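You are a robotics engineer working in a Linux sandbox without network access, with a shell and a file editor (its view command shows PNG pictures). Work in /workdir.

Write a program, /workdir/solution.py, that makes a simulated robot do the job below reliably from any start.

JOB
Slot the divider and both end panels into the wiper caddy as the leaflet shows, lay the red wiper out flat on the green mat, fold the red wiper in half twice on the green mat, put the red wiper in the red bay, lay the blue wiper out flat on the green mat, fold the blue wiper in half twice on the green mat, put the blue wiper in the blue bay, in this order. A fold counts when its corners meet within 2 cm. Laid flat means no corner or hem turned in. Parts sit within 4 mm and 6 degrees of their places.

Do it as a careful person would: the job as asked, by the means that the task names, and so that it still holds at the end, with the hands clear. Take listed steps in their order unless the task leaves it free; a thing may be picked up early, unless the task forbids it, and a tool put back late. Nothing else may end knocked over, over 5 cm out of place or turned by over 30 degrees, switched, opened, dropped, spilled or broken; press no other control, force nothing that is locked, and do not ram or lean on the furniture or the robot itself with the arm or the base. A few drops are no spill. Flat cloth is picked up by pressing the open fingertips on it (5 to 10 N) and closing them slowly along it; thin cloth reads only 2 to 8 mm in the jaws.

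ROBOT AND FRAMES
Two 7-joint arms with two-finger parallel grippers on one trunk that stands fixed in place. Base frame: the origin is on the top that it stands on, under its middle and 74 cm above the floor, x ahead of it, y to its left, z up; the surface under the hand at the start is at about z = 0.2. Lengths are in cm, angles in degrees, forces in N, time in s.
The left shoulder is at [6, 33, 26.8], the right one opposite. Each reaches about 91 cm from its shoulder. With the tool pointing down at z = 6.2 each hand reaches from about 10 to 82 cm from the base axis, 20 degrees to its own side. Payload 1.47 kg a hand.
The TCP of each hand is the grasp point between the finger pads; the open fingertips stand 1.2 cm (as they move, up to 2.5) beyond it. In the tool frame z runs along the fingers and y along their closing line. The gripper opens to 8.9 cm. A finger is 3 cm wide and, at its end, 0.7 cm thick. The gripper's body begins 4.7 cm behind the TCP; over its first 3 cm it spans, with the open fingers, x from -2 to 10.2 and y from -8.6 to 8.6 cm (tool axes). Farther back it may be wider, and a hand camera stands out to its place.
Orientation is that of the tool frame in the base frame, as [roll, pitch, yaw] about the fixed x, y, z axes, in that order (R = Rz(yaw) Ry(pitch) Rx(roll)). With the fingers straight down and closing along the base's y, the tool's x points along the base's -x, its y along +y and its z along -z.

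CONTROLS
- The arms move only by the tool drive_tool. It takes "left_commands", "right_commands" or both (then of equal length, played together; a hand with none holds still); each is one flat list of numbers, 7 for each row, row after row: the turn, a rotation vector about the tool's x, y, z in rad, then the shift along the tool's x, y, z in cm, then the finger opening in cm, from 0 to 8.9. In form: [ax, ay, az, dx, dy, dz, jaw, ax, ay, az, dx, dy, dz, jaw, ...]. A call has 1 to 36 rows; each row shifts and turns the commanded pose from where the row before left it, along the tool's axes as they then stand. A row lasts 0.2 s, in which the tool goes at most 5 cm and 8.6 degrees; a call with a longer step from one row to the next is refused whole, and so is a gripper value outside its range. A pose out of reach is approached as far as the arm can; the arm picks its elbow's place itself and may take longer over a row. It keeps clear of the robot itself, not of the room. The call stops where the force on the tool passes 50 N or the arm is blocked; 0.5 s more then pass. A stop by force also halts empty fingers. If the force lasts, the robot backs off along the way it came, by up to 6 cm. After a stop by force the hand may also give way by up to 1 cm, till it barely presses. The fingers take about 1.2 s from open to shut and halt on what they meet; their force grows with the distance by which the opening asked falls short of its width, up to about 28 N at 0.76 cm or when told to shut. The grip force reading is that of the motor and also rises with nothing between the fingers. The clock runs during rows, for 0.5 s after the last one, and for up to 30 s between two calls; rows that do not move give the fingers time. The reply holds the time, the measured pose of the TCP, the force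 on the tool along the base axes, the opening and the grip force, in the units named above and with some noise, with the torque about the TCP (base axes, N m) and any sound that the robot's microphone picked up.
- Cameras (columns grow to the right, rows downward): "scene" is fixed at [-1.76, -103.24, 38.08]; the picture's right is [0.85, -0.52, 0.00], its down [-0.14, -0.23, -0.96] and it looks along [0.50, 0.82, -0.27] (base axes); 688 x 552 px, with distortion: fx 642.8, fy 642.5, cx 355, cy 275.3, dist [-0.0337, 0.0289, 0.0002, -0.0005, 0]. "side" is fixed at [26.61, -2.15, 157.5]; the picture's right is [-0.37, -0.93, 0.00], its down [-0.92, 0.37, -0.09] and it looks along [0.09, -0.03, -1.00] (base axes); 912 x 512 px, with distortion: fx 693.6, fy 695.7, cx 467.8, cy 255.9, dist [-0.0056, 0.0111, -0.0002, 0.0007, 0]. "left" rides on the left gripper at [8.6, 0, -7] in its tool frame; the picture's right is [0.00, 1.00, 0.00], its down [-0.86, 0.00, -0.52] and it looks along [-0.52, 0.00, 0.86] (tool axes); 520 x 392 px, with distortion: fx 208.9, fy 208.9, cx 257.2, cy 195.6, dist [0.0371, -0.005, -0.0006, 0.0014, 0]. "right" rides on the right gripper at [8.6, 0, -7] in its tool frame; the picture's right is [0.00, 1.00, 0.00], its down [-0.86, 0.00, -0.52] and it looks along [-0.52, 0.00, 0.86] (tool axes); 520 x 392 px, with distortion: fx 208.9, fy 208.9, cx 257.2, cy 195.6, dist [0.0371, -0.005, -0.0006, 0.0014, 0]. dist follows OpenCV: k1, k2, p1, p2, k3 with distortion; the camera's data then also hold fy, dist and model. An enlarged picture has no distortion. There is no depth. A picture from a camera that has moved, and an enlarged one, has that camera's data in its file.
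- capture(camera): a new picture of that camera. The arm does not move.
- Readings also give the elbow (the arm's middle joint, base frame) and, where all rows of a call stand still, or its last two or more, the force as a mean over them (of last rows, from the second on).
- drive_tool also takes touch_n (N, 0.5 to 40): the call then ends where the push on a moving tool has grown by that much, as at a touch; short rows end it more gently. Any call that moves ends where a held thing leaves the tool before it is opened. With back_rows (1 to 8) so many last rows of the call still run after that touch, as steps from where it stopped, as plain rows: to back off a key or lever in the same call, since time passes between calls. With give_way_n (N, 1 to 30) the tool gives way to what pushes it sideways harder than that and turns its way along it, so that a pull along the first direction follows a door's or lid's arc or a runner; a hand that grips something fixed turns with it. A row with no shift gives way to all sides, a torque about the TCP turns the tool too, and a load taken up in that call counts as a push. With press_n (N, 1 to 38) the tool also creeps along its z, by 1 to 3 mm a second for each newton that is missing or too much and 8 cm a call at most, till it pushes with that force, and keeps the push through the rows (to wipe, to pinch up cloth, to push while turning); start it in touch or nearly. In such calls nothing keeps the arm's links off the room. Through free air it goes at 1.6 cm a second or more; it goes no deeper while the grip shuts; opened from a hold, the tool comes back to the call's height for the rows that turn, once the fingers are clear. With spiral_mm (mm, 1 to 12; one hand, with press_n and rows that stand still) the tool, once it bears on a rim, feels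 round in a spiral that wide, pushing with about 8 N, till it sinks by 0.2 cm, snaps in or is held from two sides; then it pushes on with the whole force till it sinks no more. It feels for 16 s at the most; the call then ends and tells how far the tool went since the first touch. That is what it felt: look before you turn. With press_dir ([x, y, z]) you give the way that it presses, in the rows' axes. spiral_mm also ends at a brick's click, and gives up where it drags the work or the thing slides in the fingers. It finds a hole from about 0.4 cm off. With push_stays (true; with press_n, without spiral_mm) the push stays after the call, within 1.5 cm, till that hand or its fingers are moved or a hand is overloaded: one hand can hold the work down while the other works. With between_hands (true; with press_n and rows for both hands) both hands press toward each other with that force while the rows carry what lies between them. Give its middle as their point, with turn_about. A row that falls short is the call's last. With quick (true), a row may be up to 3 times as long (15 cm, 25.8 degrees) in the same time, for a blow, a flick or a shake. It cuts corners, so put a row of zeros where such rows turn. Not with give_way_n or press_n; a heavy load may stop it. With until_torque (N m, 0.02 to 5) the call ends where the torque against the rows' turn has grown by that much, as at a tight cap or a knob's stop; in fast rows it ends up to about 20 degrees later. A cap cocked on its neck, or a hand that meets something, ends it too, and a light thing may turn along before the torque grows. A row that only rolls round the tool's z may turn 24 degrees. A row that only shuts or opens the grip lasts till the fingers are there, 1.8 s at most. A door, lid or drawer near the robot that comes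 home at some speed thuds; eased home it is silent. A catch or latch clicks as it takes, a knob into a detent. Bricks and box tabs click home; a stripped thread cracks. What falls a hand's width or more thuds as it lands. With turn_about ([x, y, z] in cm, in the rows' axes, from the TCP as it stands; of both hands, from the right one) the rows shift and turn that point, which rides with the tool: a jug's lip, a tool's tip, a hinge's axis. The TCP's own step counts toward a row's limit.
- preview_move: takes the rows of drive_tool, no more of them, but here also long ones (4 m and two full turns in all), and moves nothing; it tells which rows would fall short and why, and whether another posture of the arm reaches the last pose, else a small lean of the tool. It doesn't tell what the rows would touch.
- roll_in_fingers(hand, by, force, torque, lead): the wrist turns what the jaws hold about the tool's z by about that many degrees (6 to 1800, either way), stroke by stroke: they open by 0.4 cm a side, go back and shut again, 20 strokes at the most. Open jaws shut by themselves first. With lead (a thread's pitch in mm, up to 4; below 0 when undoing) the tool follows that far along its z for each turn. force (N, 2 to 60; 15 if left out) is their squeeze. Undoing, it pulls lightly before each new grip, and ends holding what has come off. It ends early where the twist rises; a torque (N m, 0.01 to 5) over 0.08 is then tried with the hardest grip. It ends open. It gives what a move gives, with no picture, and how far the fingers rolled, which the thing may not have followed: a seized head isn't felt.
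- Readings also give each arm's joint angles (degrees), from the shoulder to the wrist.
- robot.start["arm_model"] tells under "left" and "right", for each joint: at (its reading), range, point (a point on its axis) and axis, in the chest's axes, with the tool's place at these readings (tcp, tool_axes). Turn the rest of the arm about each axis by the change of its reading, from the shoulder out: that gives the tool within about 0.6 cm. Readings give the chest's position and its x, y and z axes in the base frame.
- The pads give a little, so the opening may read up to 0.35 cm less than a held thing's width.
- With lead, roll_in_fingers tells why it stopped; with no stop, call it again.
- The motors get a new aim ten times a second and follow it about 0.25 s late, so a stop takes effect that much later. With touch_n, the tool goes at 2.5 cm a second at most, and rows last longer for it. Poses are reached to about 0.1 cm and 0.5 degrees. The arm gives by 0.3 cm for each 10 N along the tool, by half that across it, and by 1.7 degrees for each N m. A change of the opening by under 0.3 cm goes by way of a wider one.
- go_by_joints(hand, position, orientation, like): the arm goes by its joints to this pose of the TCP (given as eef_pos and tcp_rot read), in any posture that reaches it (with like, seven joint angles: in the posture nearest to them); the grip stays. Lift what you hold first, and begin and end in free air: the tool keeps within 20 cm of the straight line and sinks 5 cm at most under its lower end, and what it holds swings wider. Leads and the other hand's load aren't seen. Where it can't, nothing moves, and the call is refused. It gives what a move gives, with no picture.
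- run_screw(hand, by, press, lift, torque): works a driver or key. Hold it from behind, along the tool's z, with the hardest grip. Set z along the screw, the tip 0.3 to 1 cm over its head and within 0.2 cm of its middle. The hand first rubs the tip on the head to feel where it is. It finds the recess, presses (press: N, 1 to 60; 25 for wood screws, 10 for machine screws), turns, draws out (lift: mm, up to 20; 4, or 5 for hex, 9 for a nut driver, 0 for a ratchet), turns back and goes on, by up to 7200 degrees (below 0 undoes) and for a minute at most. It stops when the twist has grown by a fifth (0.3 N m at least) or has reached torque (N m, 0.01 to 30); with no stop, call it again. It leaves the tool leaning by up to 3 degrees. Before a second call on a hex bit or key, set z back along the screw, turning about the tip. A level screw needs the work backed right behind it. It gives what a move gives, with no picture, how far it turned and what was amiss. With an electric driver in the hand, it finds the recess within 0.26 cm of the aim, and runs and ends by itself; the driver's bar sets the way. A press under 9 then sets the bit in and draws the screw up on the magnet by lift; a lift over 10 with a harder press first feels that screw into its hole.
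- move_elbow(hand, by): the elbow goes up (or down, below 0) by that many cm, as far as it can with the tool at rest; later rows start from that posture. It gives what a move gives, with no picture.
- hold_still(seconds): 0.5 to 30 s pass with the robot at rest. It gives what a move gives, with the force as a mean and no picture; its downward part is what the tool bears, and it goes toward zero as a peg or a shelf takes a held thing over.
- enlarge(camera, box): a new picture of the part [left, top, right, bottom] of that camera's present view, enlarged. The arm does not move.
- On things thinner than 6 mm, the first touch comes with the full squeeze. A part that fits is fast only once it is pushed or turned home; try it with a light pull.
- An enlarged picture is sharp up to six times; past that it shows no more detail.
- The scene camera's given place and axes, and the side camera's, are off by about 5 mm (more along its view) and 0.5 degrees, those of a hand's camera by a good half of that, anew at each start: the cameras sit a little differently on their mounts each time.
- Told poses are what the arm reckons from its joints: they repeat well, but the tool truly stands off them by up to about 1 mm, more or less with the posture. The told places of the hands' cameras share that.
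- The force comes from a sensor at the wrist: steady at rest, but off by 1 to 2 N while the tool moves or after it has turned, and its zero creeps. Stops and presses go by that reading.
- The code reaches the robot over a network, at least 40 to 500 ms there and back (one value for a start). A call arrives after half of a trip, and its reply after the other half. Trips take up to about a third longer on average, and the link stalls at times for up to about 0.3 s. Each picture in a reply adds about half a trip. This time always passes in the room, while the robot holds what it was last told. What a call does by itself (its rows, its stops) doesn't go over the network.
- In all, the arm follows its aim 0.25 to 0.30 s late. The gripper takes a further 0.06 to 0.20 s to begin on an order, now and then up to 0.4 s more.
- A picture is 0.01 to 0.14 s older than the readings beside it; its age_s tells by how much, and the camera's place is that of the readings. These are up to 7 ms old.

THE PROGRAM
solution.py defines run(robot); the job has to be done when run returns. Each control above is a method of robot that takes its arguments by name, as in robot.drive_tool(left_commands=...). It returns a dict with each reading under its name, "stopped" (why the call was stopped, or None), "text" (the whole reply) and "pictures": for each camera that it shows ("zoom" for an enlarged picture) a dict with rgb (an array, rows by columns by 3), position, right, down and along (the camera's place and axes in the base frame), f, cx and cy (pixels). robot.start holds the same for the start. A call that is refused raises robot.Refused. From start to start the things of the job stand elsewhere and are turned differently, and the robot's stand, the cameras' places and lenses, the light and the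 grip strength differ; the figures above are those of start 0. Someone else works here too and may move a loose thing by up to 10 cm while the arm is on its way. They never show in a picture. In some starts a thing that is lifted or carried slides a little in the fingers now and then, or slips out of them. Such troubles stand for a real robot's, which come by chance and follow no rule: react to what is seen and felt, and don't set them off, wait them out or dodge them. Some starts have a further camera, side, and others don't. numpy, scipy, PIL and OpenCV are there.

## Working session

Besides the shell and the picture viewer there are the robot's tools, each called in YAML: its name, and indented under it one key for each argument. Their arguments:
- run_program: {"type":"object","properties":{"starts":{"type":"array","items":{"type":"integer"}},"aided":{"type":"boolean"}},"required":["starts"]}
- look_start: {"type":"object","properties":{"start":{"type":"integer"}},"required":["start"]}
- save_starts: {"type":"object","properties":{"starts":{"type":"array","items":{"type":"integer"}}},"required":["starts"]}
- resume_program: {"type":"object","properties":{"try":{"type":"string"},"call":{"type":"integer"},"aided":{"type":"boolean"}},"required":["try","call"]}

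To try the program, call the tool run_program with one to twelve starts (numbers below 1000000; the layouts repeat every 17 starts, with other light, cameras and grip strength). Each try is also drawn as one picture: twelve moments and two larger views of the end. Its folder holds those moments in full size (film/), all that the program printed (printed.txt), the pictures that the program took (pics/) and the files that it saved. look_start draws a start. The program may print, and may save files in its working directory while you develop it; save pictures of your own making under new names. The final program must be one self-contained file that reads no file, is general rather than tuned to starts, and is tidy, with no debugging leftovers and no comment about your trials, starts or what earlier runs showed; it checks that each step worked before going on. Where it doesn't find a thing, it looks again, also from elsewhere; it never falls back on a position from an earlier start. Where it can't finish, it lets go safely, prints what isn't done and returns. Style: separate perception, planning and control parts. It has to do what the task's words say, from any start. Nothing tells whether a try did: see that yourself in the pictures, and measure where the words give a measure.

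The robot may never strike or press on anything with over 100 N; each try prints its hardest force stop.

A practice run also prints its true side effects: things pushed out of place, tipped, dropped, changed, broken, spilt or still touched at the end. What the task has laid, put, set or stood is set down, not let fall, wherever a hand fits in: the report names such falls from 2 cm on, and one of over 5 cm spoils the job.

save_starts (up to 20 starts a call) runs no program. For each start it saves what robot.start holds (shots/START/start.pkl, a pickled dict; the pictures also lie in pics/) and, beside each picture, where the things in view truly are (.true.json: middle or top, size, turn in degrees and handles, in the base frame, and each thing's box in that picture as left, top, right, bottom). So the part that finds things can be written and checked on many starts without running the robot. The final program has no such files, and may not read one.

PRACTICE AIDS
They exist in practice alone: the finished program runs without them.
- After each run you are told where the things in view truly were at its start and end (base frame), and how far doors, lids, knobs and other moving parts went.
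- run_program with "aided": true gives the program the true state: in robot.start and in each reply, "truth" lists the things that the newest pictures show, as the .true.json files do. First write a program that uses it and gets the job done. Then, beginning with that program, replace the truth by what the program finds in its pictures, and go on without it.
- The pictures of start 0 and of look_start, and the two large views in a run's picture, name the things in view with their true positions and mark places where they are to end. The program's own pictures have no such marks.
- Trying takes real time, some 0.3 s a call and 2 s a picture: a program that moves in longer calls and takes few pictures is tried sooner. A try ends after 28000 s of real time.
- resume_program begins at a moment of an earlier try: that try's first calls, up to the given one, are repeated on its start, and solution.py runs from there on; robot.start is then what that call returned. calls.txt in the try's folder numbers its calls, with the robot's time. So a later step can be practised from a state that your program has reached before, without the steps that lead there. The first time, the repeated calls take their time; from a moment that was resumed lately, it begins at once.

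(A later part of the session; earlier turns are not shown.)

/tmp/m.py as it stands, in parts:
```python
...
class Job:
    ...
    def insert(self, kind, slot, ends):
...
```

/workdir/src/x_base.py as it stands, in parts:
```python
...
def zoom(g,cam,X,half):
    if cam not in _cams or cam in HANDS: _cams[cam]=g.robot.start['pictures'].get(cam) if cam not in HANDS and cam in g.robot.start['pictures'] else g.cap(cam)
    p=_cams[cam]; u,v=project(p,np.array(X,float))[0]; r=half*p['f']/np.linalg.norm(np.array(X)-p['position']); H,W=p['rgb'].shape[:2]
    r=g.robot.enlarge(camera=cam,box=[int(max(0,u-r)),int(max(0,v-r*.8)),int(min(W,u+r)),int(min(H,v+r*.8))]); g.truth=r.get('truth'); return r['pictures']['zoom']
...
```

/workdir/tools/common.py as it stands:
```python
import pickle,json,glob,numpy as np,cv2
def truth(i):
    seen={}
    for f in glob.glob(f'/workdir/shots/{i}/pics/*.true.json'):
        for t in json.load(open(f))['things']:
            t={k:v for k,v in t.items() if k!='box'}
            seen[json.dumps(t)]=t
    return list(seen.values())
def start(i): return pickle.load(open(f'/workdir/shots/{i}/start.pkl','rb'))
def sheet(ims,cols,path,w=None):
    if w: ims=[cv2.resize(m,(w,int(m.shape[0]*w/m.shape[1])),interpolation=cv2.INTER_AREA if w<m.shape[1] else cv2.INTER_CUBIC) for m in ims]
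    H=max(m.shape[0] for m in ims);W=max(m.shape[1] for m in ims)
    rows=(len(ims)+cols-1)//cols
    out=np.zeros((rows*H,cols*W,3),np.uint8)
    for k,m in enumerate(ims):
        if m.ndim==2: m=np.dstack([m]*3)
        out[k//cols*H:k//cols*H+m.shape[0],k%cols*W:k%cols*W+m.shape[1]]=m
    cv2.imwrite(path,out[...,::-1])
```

```bash
cd /workdir && for s in 0 1 2 3 4 7 8 9 10 13; do echo "== $s"; grep -n -E "> fold_once|> fold_again|stack1|LIFT" runs/031_start$s/log.txt | cut -c1-190 | head -8; done; sed -n '1,3p;200,203p' runs/031_start7/calls.txt | cut -c1-200
```

```text
== 0
108: 661.3 > fold_once red 1.3
118: 710.0   stack1 spread 0.7 upper [-0.4, 0.6] outer [-0.4, 0.6] size [13.3, 28.6] true [[0.2, 0.2, 0.7], [0.8, -1.4, 2.4]] GAPS [2.0, 2.4, 24.7, 25.8, 26.2, 27.3]
119: 710.0   stack1 spread 1.9 upper [1.9, -0.2] outer [-0.0, -0.2] size [13.3, 28.6] true [[0.1, -0.2, 0.3], [1.8, 0.9, 0.6]] GAPS [2.0, 2.4, 24.7, 25.8, 26.2, 27.3]
124: 731.2   stack1 spread 0.5 upper [0.4, 0.2] outer [0.0, 0.2] size [13.5, 28.2] true [[0.2, 0.2, 0.8], [2.1, -1.5, 2.4]] GAPS [0.9, 3.0, 24.8, 25.8, 26.4, 27.3]
125: 731.2   stack1 spread 4.1 upper [4.1, 0.1] outer [0.0, -0.3] size [13.5, 28.2] true [[0.1, -0.2, 0.3], [0.2, 0.7, 0.5]] GAPS [0.9, 3.0, 24.8, 25.8, 26.4, 27.3]
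184:1082.2 > fold_once red 1.4
197:1138.3 > fold_once red 1.5
206:1194.8   stack1 spread 3.8 upper [3.1, 0.1] outer [-0.6, 1.1] size [14.4, 29.5] true [[-0.7, -0.6, 0.3], [-0.2, 0.5, 1.0]] GAPS [1.5, 2.8, 26.0, 27.2, 27.2, 28.4]
== 1
90: 576.4 > fold_once red 1.3
100: 634.8   stack1 spread 2.2 upper [2.1, 0.5] outer [-0.0, 0.5] size [14.0, 29.0] true [[0.1, 0.2, 0.3], [3.0, 0.5, 0.5]] GAPS [0.6, 2.9, 26.9, 27.3, 27.5, 27.9]
101: 634.8   stack1 spread 0.4 upper [0.3, -0.3] outer [0.1, -0.3] size [14.0, 29.0] true [[0.1, -0.4, 0.3], [0.1, 0.2, 0.5]] GAPS [0.6, 2.9, 26.9, 27.3, 27.5, 27.9]
107: 660.2   stack1 spread 0.8 upper [-0.7, 0.5] outer [-0.7, 0.5] size [14.5, 28.6] true [[0.1, 0.2, 0.3], [-0.6, -0.3, 0.4]] GAPS [0.9, 0.9, 26.1, 26.7, 26.9, 27.5]
108: 660.2   stack1 spread 0.6 upper [-0.3, 0.3] outer [-0.3, -0.3] size [14.5, 28.6] true [[-0.4, 0.4, 0.4], [0.1, -0.4, 0.4]] GAPS [0.9, 0.9, 26.1, 26.7, 26.9, 27.5]
112: 679.6   stack1 spread 0.5 upper [-0.2, 0.5] outer [-0.2, 0.5] size [14.1, 28.3] true [[0.1, 0.2, 0.3], [-0.0, -0.2, 0.6]] GAPS [0.5, 0.7, 26.5, 26.9, 27.1, 27.5]
113: 679.6   stack1 spread 0.4 upper [-0.2, -0.3] outer [-0.2, -0.3] size [14.1, 28.3] true [[0.1, -0.4, 0.3], [-0.3, 0.2, 0.4]] GAPS [0.5, 0.7, 26.5, 26.9, 27.1, 27.5]
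114: 679.6 > fold_again red 1.3
== 2
89: 557.0 > fold_once red 1.3
99: 612.7   stack1 spread 0.1 upper [0.0, 0.1] outer [0.0, 0.1] size [12.7, 28.7] true [[-0.3, -0.1, 0.3], [1.6, -1.4, 0.5]] GAPS [1.1, 2.3, 25.0, 26.1, 26.3, 27.4]
100: 612.7   stack1 spread 4.1 upper [4.1, 0.3] outer [0.3, -0.5] size [12.7, 28.7] true [[0.3, -0.2, 0.8], [0.2, 0.8, 0.9]] GAPS [1.1, 2.3, 25.0, 26.1, 26.3, 27.4]
128: 752.0 > fold_once red 1.4
137: 798.0   stack1 spread 0.1 upper [-0.1, -0.0] outer [-0.1, -0.0] size [14.0, 28.6] true [[-0.2, -0.1, 0.3], [1.0, -1.6, 0.5]] GAPS [1.9, 2.3, 24.5, 25.9, 26.0, 27.5]
138: 798.0   stack1 spread 1.3 upper [-1.2, 0.5] outer [-1.2, 0.5] size [14.0, 28.6] true [[0.4, 0.7, 0.9], [-1.2, 2.2, 1.1]] GAPS [1.9, 2.3, 24.5, 25.9, 26.0, 27.5]
143: 816.5   stack1 spread 0.1 upper [-0.0, -0.1] outer [-0.1, -0.1] size [13.5, 28.4] true [[-0.2, -0.1, 0.3], [1.0, -1.6, 0.5]] GAPS [1.5, 1.9, 24.9, 26.1, 26.4, 27.6]
144: 816.5   stack1 spread 0.5 upper [0.3, 0.4] outer [0.3, 0.4] size [13.5, 28.4] true [[0.5, 0.6, 0.8], [0.6, 1.8, 1.7]] GAPS [1.5, 1.9, 24.9, 26.1, 26.4, 27.6]
== 3
95: 556.7 > fold_once red 1.3
106: 611.7   stack1 spread 1.6 upper [1.0, -0.1] outer [-0.6, -0.1] size [14.1, 29.0] true [[-0.3, -1.1, 0.3], [1.1, -0.5, 0.6]] GAPS [0.9, 1.6, 26.2, 26.9, 26.9, 27.5]
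107: 611.7   stack1 spread 0.4 upper [-0.4, -0.1] outer [-0.4, -0.1] size [14.1, 29.0] true [[-0.0, -0.3, 0.3], [-0.4, 0.4, 0.7]] GAPS [0.9, 1.6, 26.2, 26.9, 26.9, 27.5]
111: 630.4   stack1 spread 0.6 upper [-0.2, -0.2] outer [-0.6, -0.2] size [14.1, 28.2] true [[-0.3, -1.1, 0.3], [0.1, -0.5, 0.5]] GAPS [0.7, 1.0, 26.5, 26.9, 27.1, 27.5]
112: 630.4   stack1 spread 0.4 upper [0.3, -0.2] outer [-0.1, -0.2] size [14.1, 28.2] true [[-0.1, -0.3, 0.3], [0.5, 0.1, 1.0]] GAPS [0.7, 1.0, 26.5, 26.9, 27.1, 27.5]
113: 630.4 > fold_again red 1.3
140: 787.6 > fold_once red 1.4
149: 836.6   stack1 spread 2.2 upper [2.2, 0.6] outer [0.3, 0.8] size [14.1, 28.6] true [[0.4, 0.4, 0.3], [4.2, -0.0, 0.6]] GAPS [0.8, 3.8, 27.0, 27.1, 27.2, 27.2]
== 4
108: 639.6 > fold_once red 1.3
119: 697.9   stack1 spread 0.3 upper [-0.3, 0.1] outer [-0.3, 0.1] size [14.3, 28.1] true [[0.2, 0.2, 0.3], [0.3, -0.8, 0.5]] GAPS [1.0, 1.4, 26.4, 26.5, 27.4, 27.5]
120: 697.9   stack1 spread 0.7 upper [0.5, -0.5] outer [-0.1, -0.5] size [14.3, 28.1] true [[-0.1, -0.0, 0.3], [1.1, -0.1, 1.1]] GAPS [1.0, 1.4, 26.4, 26.5, 27.4, 27.5]
121: 697.9 > fold_again red 1.3
127: 723.6   LIFT hem 0.19 crease 0.26 corners [[2.1, 4.3, 4.1], [-2.0, 5.4, 0.6]] gap 5.4
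207:1228.2 > fold_once red 1.4
== 7
92: 593.6 > fold_once red 1.3
102: 650.9   stack1 spread 0.8 upper [0.1, 0.8] outer [-0.0, 0.8] size [13.7, 28.5] true [[0.2, 0.4, 0.3], [-0.3, 0.1, 0.5]] GAPS [0.6, 0.8, 26.8, 27.1, 27.2, 27.5]
103: 650.9   stack1 spread 0.9 upper [0.3, -0.4] outer [0.3, -0.9] size [13.7, 28.5] true [[0.8, -0.1, 0.7], [0.2, -0.5, 1.1]] GAPS [0.6, 0.8, 26.8, 27.1, 27.2, 27.5]
107: 669.6   stack1 spread 0.4 upper [0.2, 0.4] outer [-0.1, 0.4] size [13.8, 28.5] true [[-0.3, 0.0, 0.3], [-0.1, -0.1, 0.5]] GAPS [0.3, 0.8, 26.4, 26.5, 27.1, 27.2]
108: 669.6   stack1 spread 0.9 upper [0.1, -0.1] outer [0.1, -0.9] size [13.8, 28.5] true [[0.3, 0.1, 0.8], [0.1, -0.6, 1.1]] GAPS [0.3, 0.8, 26.4, 26.5, 27.1, 27.2]
112: 687.7   stack1 spread 0.1 upper [-0.1, 0.1] outer [-0.1, 0.1] size [13.8, 28.3] true [[-0.3, 0.0, 0.3], [-0.2, -0.3, 0.5]] GAPS [0.4, 0.7, 26.5, 26.8, 27.1, 27.4]
113: 687.7   stack1 spread 0.9 upper [0.2, -0.6] outer [0.2, -0.9] size [13.8, 28.3] true [[0.3, -0.2, 0.8], [0.7, -0.8, 1.0]] GAPS [0.4, 0.7, 26.5, 26.8, 27.1, 27.4]
114: 687.7 > fold_again red 1.3
== 8
109: 661.7 > fold_once red 1.3
120: 718.1   stack1 spread 4.1 upper [3.6, -0.5] outer [-0.4, 0.1] size [14.2, 28.5] true [[0.1, 0.1, 0.3], [-0.2, -0.2, 0.5]] GAPS [0.5, 0.7, 27.3, 27.5, 27.6, 27.8]
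121: 718.1   stack1 spread 0.6 upper [0.3, -0.5] outer [-0.0, -0.5] size [14.2, 28.5] true [[0.2, -0.2, 0.5], [0.9, -0.4, 0.6]] GAPS [0.5, 0.7, 27.3, 27.5, 27.6, 27.8]
145: 837.0 > fold_once red 1.4
155: 890.9   stack1 spread 4.0 upper [3.5, -0.2] outer [-0.5, -0.2] size [13.5, 28.6] true [[-0.1, -0.0, 0.3], [-0.7, -0.8, 0.8]] GAPS [0.4, 1.0, 26.9, 27.0, 27.6, 27.8]
156: 890.9   stack1 spread 4.0 upper [3.6, -0.0] outer [-0.4, -0.0] size [13.5, 28.6] true [[-0.4, 0.3, 0.4], [0.0, 0.1, 0.4]] GAPS [0.4, 1.0, 26.9, 27.0, 27.6, 27.8]
== 9
74: 500.3 > fold_once red 1.3
84: 565.2   stack1 spread 0.8 upper [-0.4, 0.6] outer [-0.4, 0.6] size [13.9, 28.7] true [[0.2, 0.6, 0.5], [-0.2, -0.1, 1.7]] GAPS [1.5, 3.9, 26.3, 26.7, 27.0, 27.3]
85: 565.2   stack1 spread 1.6 upper [1.6, -0.1] outer [0.3, -0.1] size [13.9, 28.7] true [[0.2, 0.1, 0.3], [4.1, 0.1, 0.5]] GAPS [1.5, 3.9, 26.3, 26.7, 27.0, 27.3]
89: 584.5   stack1 spread 0.8 upper [-0.5, 0.5] outer [-0.5, 0.5] size [13.6, 28.2] true [[0.2, 0.6, 0.5], [-0.3, -0.4, 1.7]] GAPS [1.6, 2.4, 26.1, 26.2, 27.0, 27.0]
90: 584.5   stack1 spread 0.3 upper [0.2, 0.0] outer [0.2, 0.0] size [13.6, 28.2] true [[0.2, 0.1, 0.3], [2.6, 0.2, 0.5]] GAPS [1.6, 2.4, 26.1, 26.2, 27.0, 27.0]
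94: 604.5   stack1 spread 0.7 upper [-0.0, 0.7] outer [-0.0, 0.7] size [13.7, 28.3] true [[0.2, 0.6, 0.7], [0.4, -0.1, 2.0]] GAPS [1.5, 2.4, 26.4, 26.4, 27.0, 27.0]
95: 604.5   stack1 spread 0.6 upper [0.6, -0.0] outer [0.3, -0.0] size [13.7, 28.3] true [[0.2, 0.1, 0.3], [2.6, 0.2, 0.5]] GAPS [1.5, 2.4, 26.4, 26.4, 27.0, 27.0]
96: 604.5 > fold_again red 1.3
== 10
75: 462.0 > fold_once red 1.3
84: 508.8   stack1 spread 2.4 upper [1.7, 0.8] outer [-0.7, 0.8] size [14.5, 28.9] true [[2.2, -0.2, 0.5], [-0.4, 0.3, 1.1]] GAPS [0.5, 2.7, 26.5, 26.7, 27.0, 27.1]
85: 508.8   stack1 spread 0.4 upper [0.2, -0.3] outer [-0.2, -0.3] size [14.5, 28.9] true [[0.0, -0.2, 0.3], [0.5, -0.1, 0.5]] GAPS [0.5, 2.7, 26.5, 26.7, 27.0, 27.1]
90: 530.0   stack1 spread 2.7 upper [1.7, -0.1] outer [-0.9, 0.7] size [15.1, 28.1] true [[-1.5, -1.9, 0.8], [-0.3, 0.3, 1.2]] GAPS [0.9, 2.6, 24.0, 24.9, 26.2, 27.1]
91: 530.0   stack1 spread 0.6 upper [-0.3, 0.4] outer [-0.3, -0.2] size [15.1, 28.1] true [[0.0, -0.2, 0.3], [0.0, 0.7, 0.5]] GAPS [0.9, 2.6, 24.0, 24.9, 26.2, 27.1]
95: 545.8   stack1 spread 2.7 upper [0.1, -0.1] outer [-2.6, 0.2] size [17.1, 28.4] true [[-3.3, -2.1, 0.7], [-0.3, 0.3, 1.2]] GAPS [0.5, 3.9, 24.5, 24.9, 26.6, 27.1]
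96: 545.8   stack1 spread 0.3 upper [-0.3, -0.2] outer [-0.3, -0.2] size [17.1, 28.4] true [[0.0, -0.2, 0.3], [0.1, 0.3, 0.5]] GAPS [0.5, 3.9, 24.5, 24.9, 26.6, 27.1]
120: 660.4 > fold_once red 1.4
== 13
91: 614.6 > fold_once red 1.3
100: 668.6   stack1 spread 1.3 upper [1.2, 0.5] outer [-0.1, 0.5] size [13.9, 28.7] true [[-0.1, 0.0, 0.3], [0.1, 0.0, 0.5]] GAPS [0.3, 1.2, 27.0, 27.0, 27.1, 27.1]
101: 668.6   stack1 spread 0.7 upper [0.6, -0.3] outer [-0.1, -0.3] size [13.9, 28.7] true [[-0.1, -0.2, 0.5], [1.0, -0.3, 1.0]] GAPS [0.3, 1.2, 27.0, 27.0, 27.1, 27.1]
105: 687.2   stack1 spread 2.1 upper [-2.1, 0.1] outer [-2.1, 0.1] size [16.1, 28.3] true [[-2.2, -1.2, 0.3], [-0.1, 0.0, 0.8]] GAPS [0.9, 2.5, 25.7, 25.9, 26.8, 27.0]
106: 687.2   stack1 spread 0.3 upper [-0.0, -0.2] outer [-0.2, -0.2] size [16.1, 28.3] true [[-0.1, -0.2, 0.6], [0.5, 0.0, 1.2]] GAPS [0.9, 2.5, 25.7, 25.9, 26.8, 27.0]
110: 704.0   stack1 spread 0.8 upper [-0.1, 0.8] outer [-0.1, 0.8] size [14.0, 28.0] true [[0.7, 0.5, 0.4], [-0.0, 0.1, 0.4]] GAPS [0.8, 1.0, 26.7, 27.1, 27.1, 27.5]
111: 704.0   stack1 spread 0.2 upper [-0.1, -0.0] outer [-0.2, -0.0] size [14.0, 28.0] true [[-0.1, -0.2, 0.6], [0.5, 0.2, 1.3]] GAPS [0.8, 1.0, 26.7, 27.1, 27.1, 27.5]
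112: 704.0 > fold_again red 1.3
1 0.9 s drive_tool
2 7.7 s go_by_joints
3 11.0 s drive_tool
200 368.0 s go_by_joints
201 368.1 s preview_move
202 369.6 s drive_tool
203 370.5 s drive_tool
```

```bash
cd /workdir && cat tools/dv.py; sed -n '92,150p' runs/031_start7/log.txt | cut -c1-230
```

```text
import sys,glob,os; sys.path[:0]=['/workdir/tools','/tmp']
from common import *
import m
def load(d):
    D=pickle.load(open(d+'/data.pkl','rb'))
    for e in D: e['pic']['rgb']=cv2.imdecode(e['pic']['rgb'],1)[...,::-1].copy()
    return D
def view(e): return m.View(e['pic'],e['hand'] if e['hand'] in m.HANDS else None,e['err'])
def dirs(p): return [p] if p.startswith('/') else sorted(glob.glob(f'/workdir/runs/{p}*'),key=lambda d:(os.path.basename(d)[:3],int(d.split('start')[-1])))
def draw(e,label):
    im=e['pic']['rgb'].copy(); v=view(e); T=e['truth'] or []; T=T['things'] if isinstance(T,dict) else T
    for t in T:
        if 'own_corners' in t and not os.environ.get('RAW'):
            for k,c in enumerate(t['own_corners']):
                p=tuple(int(a) for a in v.project(np.array(c))); cv2.circle(im,p,2,(255,255,0),-1); cv2.putText(im,str(k),(p[0]+4,p[1]),0,.45,(255,255,0),1)
    cv2.putText(im,f"{label}#{e['n']}{e['hand'][0]} {e['tag']}",(3,20),0,.7,(255,255,0),2); return im
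if __name__=='__main__':
    # dv.py cols width run:selector ...   selector = tags or numbers, comma separated
    ims=[]
    for a in sys.argv[3:]:
        p,sel=a.split(':'); sel=sel.split(',')
        for d in dirs(p):
            if os.path.exists(d+'/data.pkl'): ims+=[draw(e,d.split('start')[-1][-6:]) for e in load(d) if str(e['n']) in sel or e['tag'] in sel or any('-' in s and int(s.split('-')[0])<=e['n']<=int(s.split('-')[1]) for s in sel)]
    print(len(ims)); sheet(ims,int(sys.argv[1]),'/workdir/v/a.png',int(sys.argv[2]))
 593.6 > fold_once red 1.3
 595.2       joints r [40.9, -12.3, 1.9, 111.6, 0.3, 80.5, 107.7] 2.1s
 597.3   choose_fold frame [44.8, -11.8] 180 {'left': (0.0, 130), 'right': (0.0, 108)}
 620.6   empty_handed l ok 0.24; r ok 0.32;
 620.6    hang turn 2 []
 625.6   tauten 0.1 gap 23.0
 633.2   landed_corners #35 [[37.5, -27.0], [38.8, -0.5]] off [0.1, 0.5]
 642.8 > true_up red 0.7 1.3
 650.9   see_wiper #37 r cover 0.491 fault 11.2 dent [0.4, 0.2, 0.5, 0.3] ruck [0.0, 0.26, 0.22, 0.01] size [13.0, 28.1] mat 1.00
         TRUE [[37.8, -27.1, 0.5], [37.3, -27.4, 0.3], [38.0, -0.3, 0.7], [38.6, 0.1, 1.1]] open 0.49 top 2.2 sides [0.6, 27.1, 0.8, 27.2] max 27.5
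 650.9   stack1 spread 0.8 upper [0.1, 0.8] outer [-0.0, 0.8] size [13.7, 28.5] true [[0.2, 0.4, 0.3], [-0.3, 0.1, 0.5]] GAPS [0.6, 0.8, 26.8, 27.1, 27.2, 27.5]
 650.9   stack1 spread 0.9 upper [0.3, -0.4] outer [0.3, -0.9] size [13.7, 28.5] true [[0.8, -0.1, 0.7], [0.2, -0.5, 1.1]] GAPS [0.6, 0.8, 26.8, 27.1, 27.2, 27.5]
 661.5   stroke True [([35.2, -25.4], [0.3, 0.8]), ([36.1, -2.3], [0.5, -0.4])]
 669.6   see_wiper #39 r cover 0.492 fault 11.2 dent [0.3, 0.3, 0.5, 0.5] ruck [0.0, 0.19, 0.23, 0.01] size [13.0, 28.0] mat 1.00
         TRUE [[37.8, -27.0, 0.3], [37.6, -26.9, 0.5], [38.5, -0.5, 0.8], [38.7, 0.2, 1.1]] open 0.49 top 2.1 sides [0.3, 26.4, 0.8, 27.2] max 27.2
 669.6   stack1 spread 0.4 upper [0.2, 0.4] outer [-0.1, 0.4] size [13.8, 28.5] true [[-0.3, 0.0, 0.3], [-0.1, -0.1, 0.5]] GAPS [0.3, 0.8, 26.4, 26.5, 27.1, 27.2]
 669.6   stack1 spread 0.9 upper [0.1, -0.1] outer [0.1, -0.9] size [13.8, 28.5] true [[0.3, 0.1, 0.8], [0.1, -0.6, 1.1]] GAPS [0.3, 0.8, 26.4, 26.5, 27.1, 27.2]
 680.1   stroke True [([35.2, -24.9], [0.4, 0.3]), ([28.9, -1.1], [-0.8, 0.0])]
 687.7   see_wiper #41 r cover 0.491 fault 11.2 dent [0.3, 0.3, 0.3, 0.4] ruck [0.0, 0.17, 0.16, 0.0] size [13.2, 27.8] mat 1.00
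         TRUE [[37.8, -27.0, 0.3], [37.8, -26.7, 0.5], [38.5, -0.2, 0.8], [38.2, 0.4, 1.0]] open 0.49 top 1.8 sides [0.4, 26.5, 0.7, 27.4] max 27.4
 687.7   stack1 spread 0.1 upper [-0.1, 0.1] outer [-0.1, 0.1] size [13.8, 28.3] true [[-0.3, 0.0, 0.3], [-0.2, -0.3, 0.5]] GAPS [0.4, 0.7, 26.5, 26.8, 27.1, 27.4]
 687.7   stack1 spread 0.9 upper [0.2, -0.6] outer [0.2, -0.9] size [13.8, 28.3] true [[0.3, -0.2, 0.8], [0.7, -0.8, 1.0]] GAPS [0.4, 0.7, 26.5, 26.8, 27.1, 27.4]
 687.7 > fold_again red 1.3
 689.3       joints r [56.9, -21.3, -8.4, 119.4, -3.0, 81.7, -118.6] 5.7s
 695.0   choose_fold frame [31.5, 5.5] -90 {'left': (15.0, 46), 'right': (15.0, -121)}
 711.4   empty_handed l ok 0.28; r ok 0.80;
 712.5    peek lifted #42 TRUE [[37.7, -27.0, 0.3], [37.3, -26.7, 0.5], [38.5, -3.1, 6.3], [37.1, -3.2, 4.8]] open 0.44 top 6.5 sides [0.5, 24.3, 2.1, 24.2] max 24.7
 712.5   LIFT hem 0.28 crease 0.8 corners [[1.0, 5.1, 4.8], [0.9, 6.5, 6.3]] gap 2.1
 712.5    hang turn 2 []
 718.7   tauten 0.3 gap 10.5
 726.3   landed_corners #44 [[38.8, 0.8], [25.3, 1.4]] off [0.6, 11.3]
 729.5    peek down #45 TRUE [[36.6, 2.4, 0.8], [38.7, 0.3, 1.3], [38.6, -2.5, 3.3], [37.4, -2.4, 1.8]] open 0.27 top 3.4 sides [3.0, 3.4, 1.9, 5.0] max 5.9
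 729.5       GAPS [1.9, 3.0, 3.0, 3.4, 5.0, 5.9]
 734.8 > true_up red 1.1 1.3
 741.3       joints l [44.1, -7.3, 2.6, 106.6, 0.5, 80.9, 63.8] 1.6s
 745.5   see_wiper #47 l cover 0.268 fault 16.1 dent [0.2, 0.3, 2.0, 0.3] ruck [0.0, 0.11, 0.6, 0.41] size [14.3, 13.7] mat 1.00
         TRUE [[36.6, 2.4, 0.5], [38.8, 0.4, 1.2], [38.4, -0.1, 2.5], [36.8, -0.6, 2.3]] open 0.28 top 3.1 sides [3.1, 1.4, 1.7, 3.5] max 3.7
 745.5   stack2 spread 1.7 upper [1.3, 0.1] outer [-0.4, 0.1] size [15.7, 14.6] true [[-1.5, -2.3, 0.5], [0.4, 0.0, 1.2], [1.5, -1.9, 2.3], [0.9, -0.4, 2.5]] GAPS [1.4, 1.7, 2.5, 3.1, 3.5, 3.7]
 745.5   stack2 spread 1.9 upper [1.9, 0.0] outer [0.2, 0.0] size [15.7, 14.6] true [] GAPS [1.4, 1.7, 2.5, 3.1, 3.5, 3.7]
 745.5   stroke False [([36.5, -2.6], [-0.0, 1.5]), ([27.4, -2.9], [0.1, 2.1])]
 751.0       joints r [-37.3, -28.0, -1.2, 124.9, -0.6, 83.1, -44.4] 1.8s
 762.9   stroke True [([36.5, -2.6], [-0.0, 1.5])]
 765.8       joints r [43.9, -7.7, 2.1, 107.1, 0.3, 80.5, -35.7] 1.8s
 775.6   stroke True [([27.4, -2.9], [0.1, 2.1])]
 778.9   see_wiper #49 r cover 0.256 fault 16.4 dent [0.2, 0.8, 0.9, 0.6] ruck [0.0, 0.19, 0.43, 0.0] size [13.9, 13.5] mat 1.00
         TRUE [[36.8, 2.9, 0.3], [38.9, 0.5, 1.0], [38.3, 2.3, 0.6], [36.5, 1.6, 1.2]] open 0.26 top 2.6 sides [3.3, 1.9, 2.0, 1.6] max 3.3
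 778.9   stack2 spread 1.7 upper [-1.7, -0.1] outer [-1.4, -0.1] size [14.9, 14.5] true [[-2.0, -2.1, 0.3], [-1.5, -0.6, 0.6], [0.3, 0.1, 1.0], [-0.7, -2.3, 1.2]] GAPS [1.6, 1.6, 1.9, 2.0, 2.6, 3.3]
 778.9   stack2 spread 0.5 upper [-0.1, 0.2] outer [-0.4, 0.2] size [14.9, 14.5] true [] GAPS [1.6, 1.6, 1.9, 2.0, 2.6, 3.3]
 778.9   stroke False [([36.7, -8.3], [-0.1, -2.3]), ([27.7, -0.9], [-0.2, 0.1])]
 787.3   stroke True [([36.7, -8.3], [-0.1, -2.3])]
 790.2   see_wiper #51 r cover 0.265 fault 16.2 dent [0.2, 0.5, 1.7, 0.4] ruck [0.0, 0.27, 0.52, 0.2] size [14.0, 13.5] mat 1.00
         TRUE [[37.3, 2.3, 0.3], [38.9, 0.5, 1.0], [39.3, -0.1, 0.7], [36.9, 0.8, 1.5]] open 0.27 top 2.2 sides [2.5, 0.8, 2.7, 2.0] max 3.1
 790.2   stack2 spread 0.5 upper [0.1, 0.2] outer [-0.5, 0.2] size [15.3, 14.5] true [[-1.4, -1.6, 0.3], [0.9, 0.5, 0.7], [0.3, 0.1, 1.0], [0.1, -1.9, 1.5]] GAPS [0.8, 2.0, 2.1, 2.5, 2.7, 3.1]
 790.2   stack2 spread 0.6 upper [0.3, 0.5] outer [-0.3, 0.3] size [15.3, 14.5] true [] GAPS [0.8, 2.0, 2.1, 2.5, 2.7, 3.1]
 790.2 > stow red
 791.8       joints r [54.5, -28.6, -11.1, 125.0, -5.4, 83.1, -133.7] 2.5s
 799.0   find_caddy_again [36.43, -51.0] -0.2
 800.6       joints r [-45.9, -28.7, -2.5, 125.5, -1.1, 83.4, -50.1] 2.1s
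 807.4   see_wiper #54 r cover 0.266 fault 16.2 dent [0.2, 0.4, 1.7, 0.3] ruck [0.0, 0.21, 0.52, 0.22] size [14.0, 13.5] mat 1.00
```

```bash
cd /workdir && python tools/dv.py 3 620 /workdir/runs/031_start7:32,37,41,42,43,44,45,47,51
```

```text
9
```

View /workdir/v/a.png

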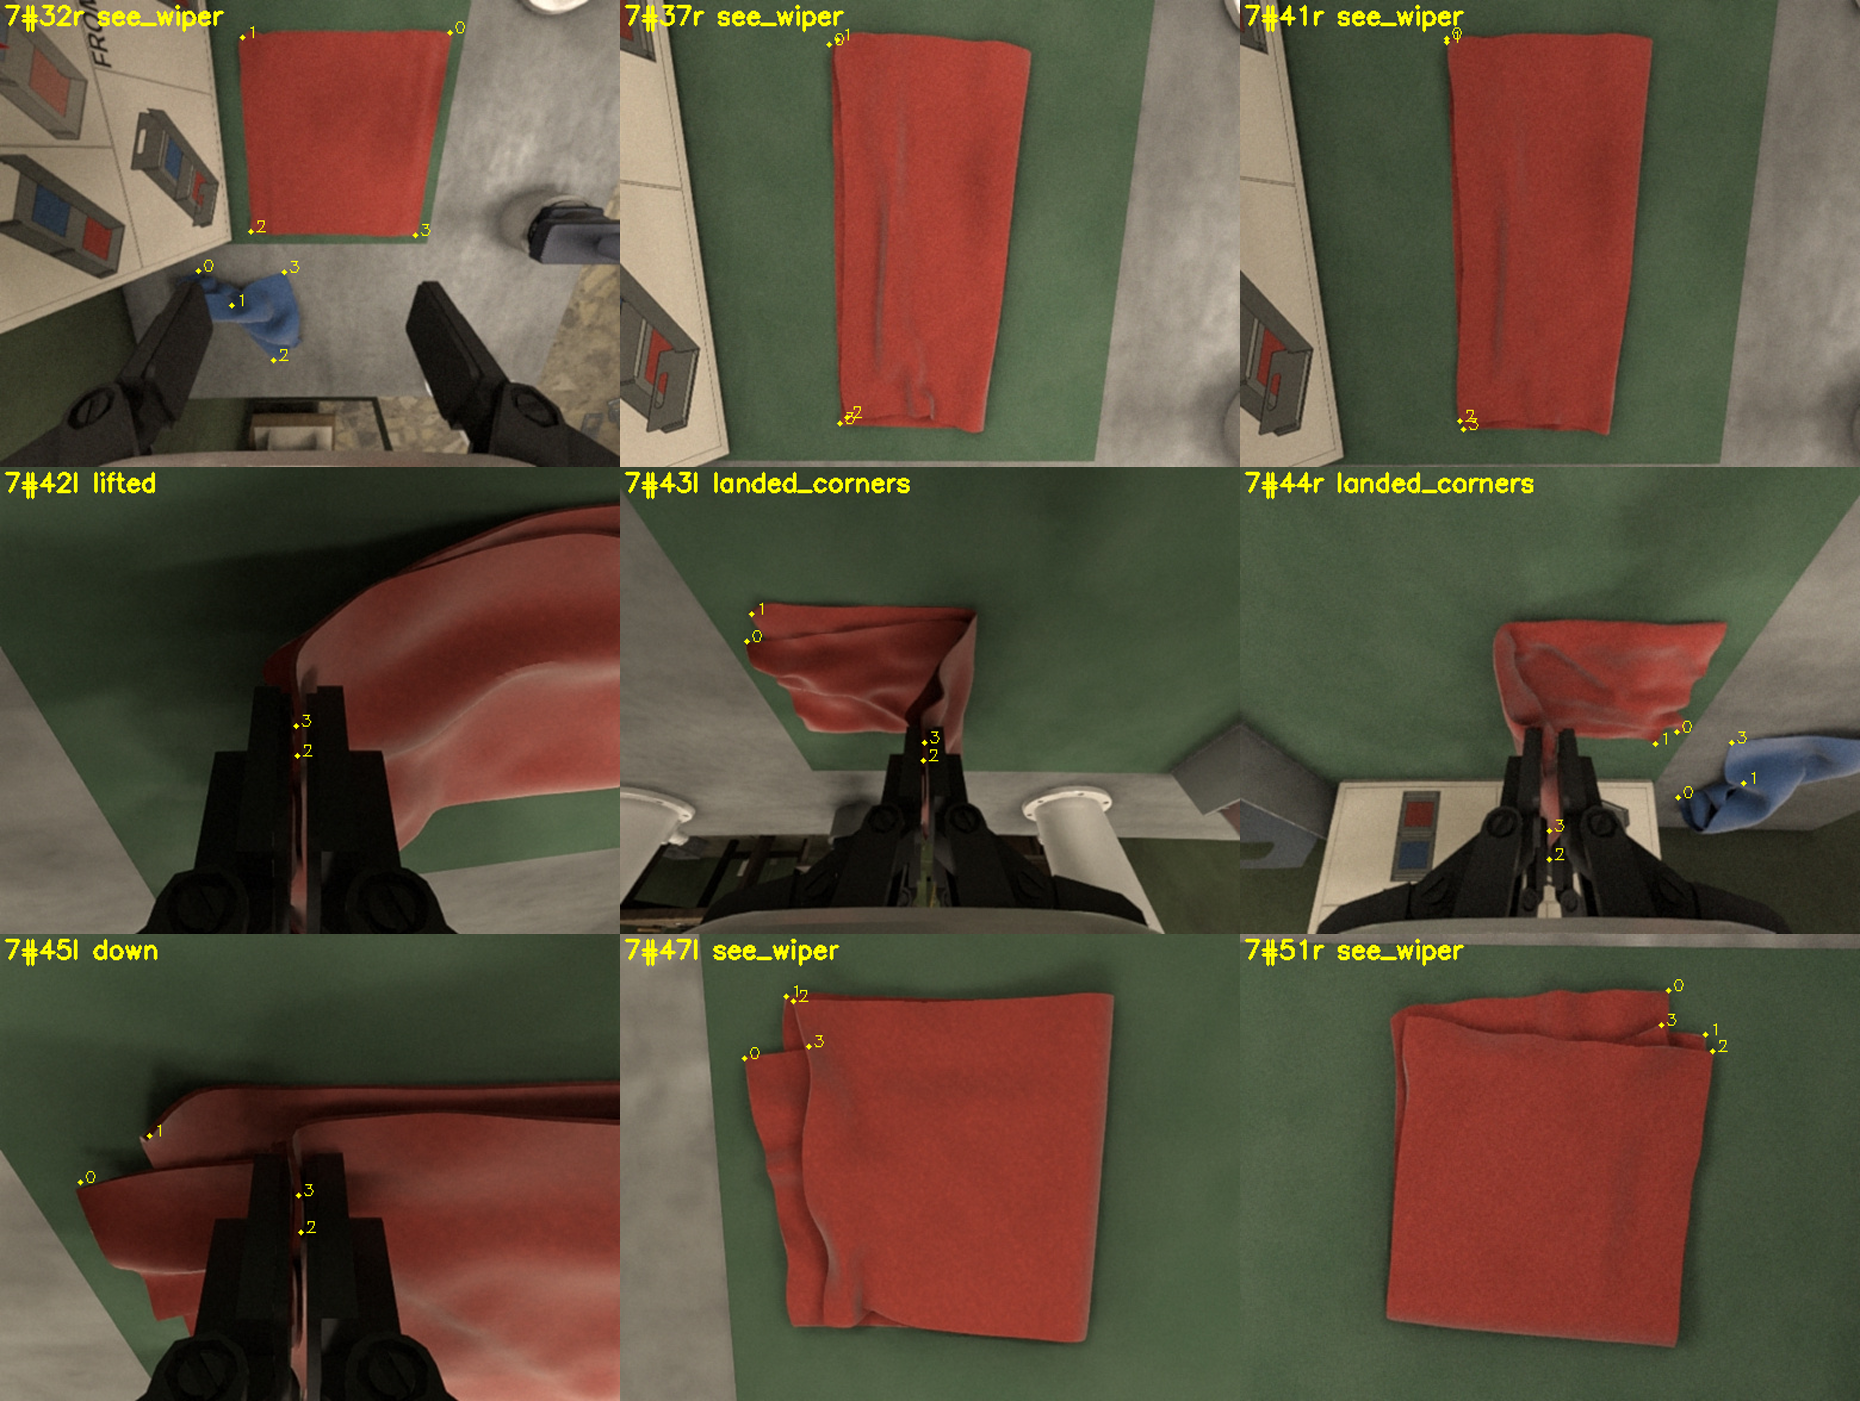

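```bash
cd /workdir && for r in 012 013 014 015 016 017; do echo "== $r $(ls runs/${r}_start0/ | tr '\n' ' ')"; tail -n 32 runs/${r}_start0/solution.py | grep -c "np.cos(t)"; done; grep -n "" runs/015_start0/printed.txt | cut -c1-200 | head -40; ls runs/015_start0/pics | head -40 | tr '\n' ' '
```

```text
== 012 calls.txt film film.png log.txt pics printed.txt solution.py 
0
== 013 calls.txt film film.png log.txt pics printed.txt solution.py 
1
== 014 calls.txt film film.png log.txt pics printed.txt solution.py 
0
== 015 calls.txt film film.png log.txt pics printed.txt solution.py 
0
== 016 calls.txt film film.png log.txt pics printed.txt solution.py 
0
== 017 calls.txt film film.png log.txt pics printed.txt solution.py 
0
183_right.json 183_right.png 185_side.json 185_side.png 191_right.json 191_right.png 192_zoom.json 192_zoom.png 196_scene.json 196_scene.png 197_zoom.json 197_zoom.png 198_side.json 198_side.png 203_zoom.json 203_zoom.png 204_side.json 204_side.png 211_right.json 211_right.png 212_zoom.json 212_zoom.png 215_zoom.json 215_zoom.png 216_side.json 216_side.png 221_zoom.json 221_zoom.png 222_side.json 222_side.png 226_right.json 226_right.png 227_zoom.json 227_zoom.png 231_zoom.json 231_zoom.png 232_side.json 232_side.png 237_zoom.json 237_zoom.png 
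```

```bash
cd /workdir && cut -c1-200 runs/013_start0/log.txt | head -30; ls runs/013_start0/pics/*.png | xargs -n1 basename | tr '\n' ' '; python - <<'E'
import sys; sys.path.insert(0,'tools')
from common import *
import glob
F=sorted(glob.glob('runs/013_start0/pics/*zoom.png'))[:4]+sorted(glob.glob('runs/013_start0/pics/*right.png'))[:2]
sheet([cv2.imread(f)[...,::-1].copy() for f in F],3,'/workdir/v/a.png',560)
E
```

```text
   red wiper [[24.7, 12.0, 1.3], [49.7, 9.7, 1.5], [50.2, -16.7, 0.3], [22.8, -14.6, 0.5]] open 0.93 top 3.3 sides [25.1, 26.4, 27.5, 26.7]
pressed t 173.7 l:[24.94, 9.66, 2.78, 269.8, -0.11, -3.8] F[-1.9, 1.8, 6.4] o3.56 g1.3 r:[23.37, -12.36, 2.79, -269.89, -0.29, -3.8] F[-1.7, -3.4, 10.4] o3.51 g1.2
shut t 175.9 l:[26.47, 9.37, 2.88, 269.96, -0.81, -8.2] F[-5.9, -0.8, 9.4] o0.41 g8.9 r:[24.93, -12.43, 2.83, -269.77, -0.37, -8.4] F[-0.6, 0.8, 1.1] o0.16 g17.8
mid t 178.8 l:[32.94, 8.99, 11.31, 270.4, 0.1, 0.1] F[0.0, -0.4, 0.4] o0.19 g3.6 r:[32.02, -13.0, 11.36, -270.0, -0.4, 0.1] F[0.0, 0.1, 0.2] o0.11 g28.1
over t 182.1 l:[47.75, 7.67, 3.62, 270.4, -0.0, 0.1] F[0.7, -0.4, 4.5] o0.24 g4.0 r:[48.05, -14.19, 3.51, -270.0, -0.4, 0.1] F[0.0, 0.0, 0.6] o0.11 g27.7
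   red wiper [[47.8, 10.2, 1.5], [51.2, 9.6, 0.7], [50.6, -16.7, 0.3], [48.0, -16.2, 0.9]] open 0.43 top 4.2 sides [3.5, 26.3, 2.7, 26.4]
   red wiper [[46.9, 10.2, 1.7], [51.5, 9.7, 0.3], [50.6, -16.7, 0.3], [46.9, -15.9, 1.1]] open 0.44 top 4.0 sides [4.8, 26.4, 3.9, 26.1]
   red wiper [[46.9, 10.2, 1.7], [51.5, 9.7, 0.3], [50.6, -16.7, 0.3], [46.9, -15.9, 1.1]] open 0.44 top 4.0 sides [4.8, 26.4, 3.9, 26.1]
TRIAL {}
pressed t 196.9 l:[29.9, 30.08, 24.86, 200.2, -0.06, -0.13] F[0.6, 0.0, 0.3] o8.88 g0.1 r:[43.71, -15.93, 2.81, -361.1, 3.4, -0.07] F[-1.3, -0.6, 5.7] o3.43 g0.5
shut t 199.1 l:[29.9, 30.08, 24.86, 200.2, -0.06, -0.13] F[0.9, -0.1, 0.6] o8.88 g0.0 r:[43.93, -14.42, 2.87, -361.29, 8.1, -0.28] F[-0.2, -4.1, 5.4] o0.24 g5.0
 lift t 200.4 l:[29.9, 30.08, 24.85, 200.2, -0.06, -0.13] F[0.7, 0.0, 0.7] o8.88 g0.1 r:[43.81, -13.19, 6.65, -361.32, 8.3, 0.11] F[0.1, -0.4, -0.5] o0.19 g4.1
   red wiper [[46.9, 10.2, 1.7], [51.5, 9.7, 0.3], [49.7, -16.7, 0.3], [46.0, -13.5, 5.1]] open 0.42 top 5.4 sides [4.8, 26.5, 6.9, 24.0]
   red wiper [[46.9, 10.2, 1.7], [51.5, 9.7, 0.3], [49.7, -16.5, 0.3], [46.4, -15.3, 2.1]] open 0.42 top 4.0 sides [4.8, 26.3, 3.9, 25.5]
TRIAL {'w': 5, 'depth': 3.3, 'r0': 5, 'r1': 10}
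pressed t 208.0 l:[29.9, 30.08, 24.86, 200.2, -0.06, -0.13] F[0.9, 0.2, 0.3] o8.88 g0.1 r:[42.91, -14.89, 2.72, -362.41, 5.1, -0.01] F[-2.6, -1.1, 6.1] o5.08 g0.6
shut t 210.2 l:[29.9, 30.08, 24.86, 200.2, -0.06, -0.13] F[0.8, 0.1, 0.6] o8.88 g0.0 r:[43.25, -12.96, 2.85, -362.63, 10.0, -0.16] F[-2.0, -3.8, 6.0] o0.27 g11.2
 lift t 211.5 l:[29.9, 30.08, 24.85, 200.2, -0.06, -0.13] F[0.8, 0.1, 0.4] o8.88 g0.0 r:[43.18, -11.81, 6.68, -362.62, 10.1, -0.26] F[0.1, -0.8, -0.3] o0.27 g10.6
   red wiper [[46.9, 10.2, 1.7], [51.5, 9.7, 0.3], [47.9, -15.1, 4.4], [44.8, -9.7, 6.5]] open 0.38 top 7.6 sides [4.8, 25.4, 6.6, 20.6]
   red wiper [[46.9, 10.2, 1.7], [51.5, 9.7, 0.3], [48.3, -16.5, 0.3], [44.8, -14.7, 2.4]] open 0.41 top 3.9 sides [4.8, 26.4, 4.5, 25.0]
TRIAL {'r0': 8, 'r1': 12}
pressed t 218.5 l:[29.9, 30.08, 24.86, 200.2, -0.06, -0.13] F[0.6, 0.0, 0.5] o8.88 g0.1 r:[41.51, -14.79, 2.9, -365.69, 7.95, -0.89] F[-2.7, -1.2, 6.9] o3.51 g0.7
shut t 220.7 l:[29.9, 30.08, 24.86, 200.2, -0.06, -0.13] F[0.8, 0.0, 0.8] o8.88 g0.0 r:[41.85, -13.35, 2.81, -366.07, 11.6, -1.54] F[-0.4, -4.0, 5.0] o0.11 g27.6
 lift t 222.0 l:[29.9, 30.08, 24.86, 200.2, -0.06, -0.13] F[0.9, 0.1, 0.7] o8.88 g0.0 r:[41.75, -12.25, 6.64, -366.09, 12.32, -1.42] F[0.1, -0.7, 0.1] o0.11 g28.3
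   red wiper [[46.9, 10.2, 1.7], [51.5, 9.7, 0.3], [48.4, -16.6, 0.3], [45.6, -11.8, 6.3]] open 0.41 top 6.5 sides [4.8, 26.5, 8.2, 22.5]
156_right.png 157_side.png 164_scene.png 165_zoom.png 167_zoom.png 169_side.png 170_zoom.png 174_side.png 175_zoom.png 177_right.png 179_side.png 185_zoom.png 187_zoom.png 188_side.png 192_side.png 198_zoom.png 200_zoom.png 201_side.png 205_side.png 211_zoom.png 213_zoom.png 214_side.png 
```

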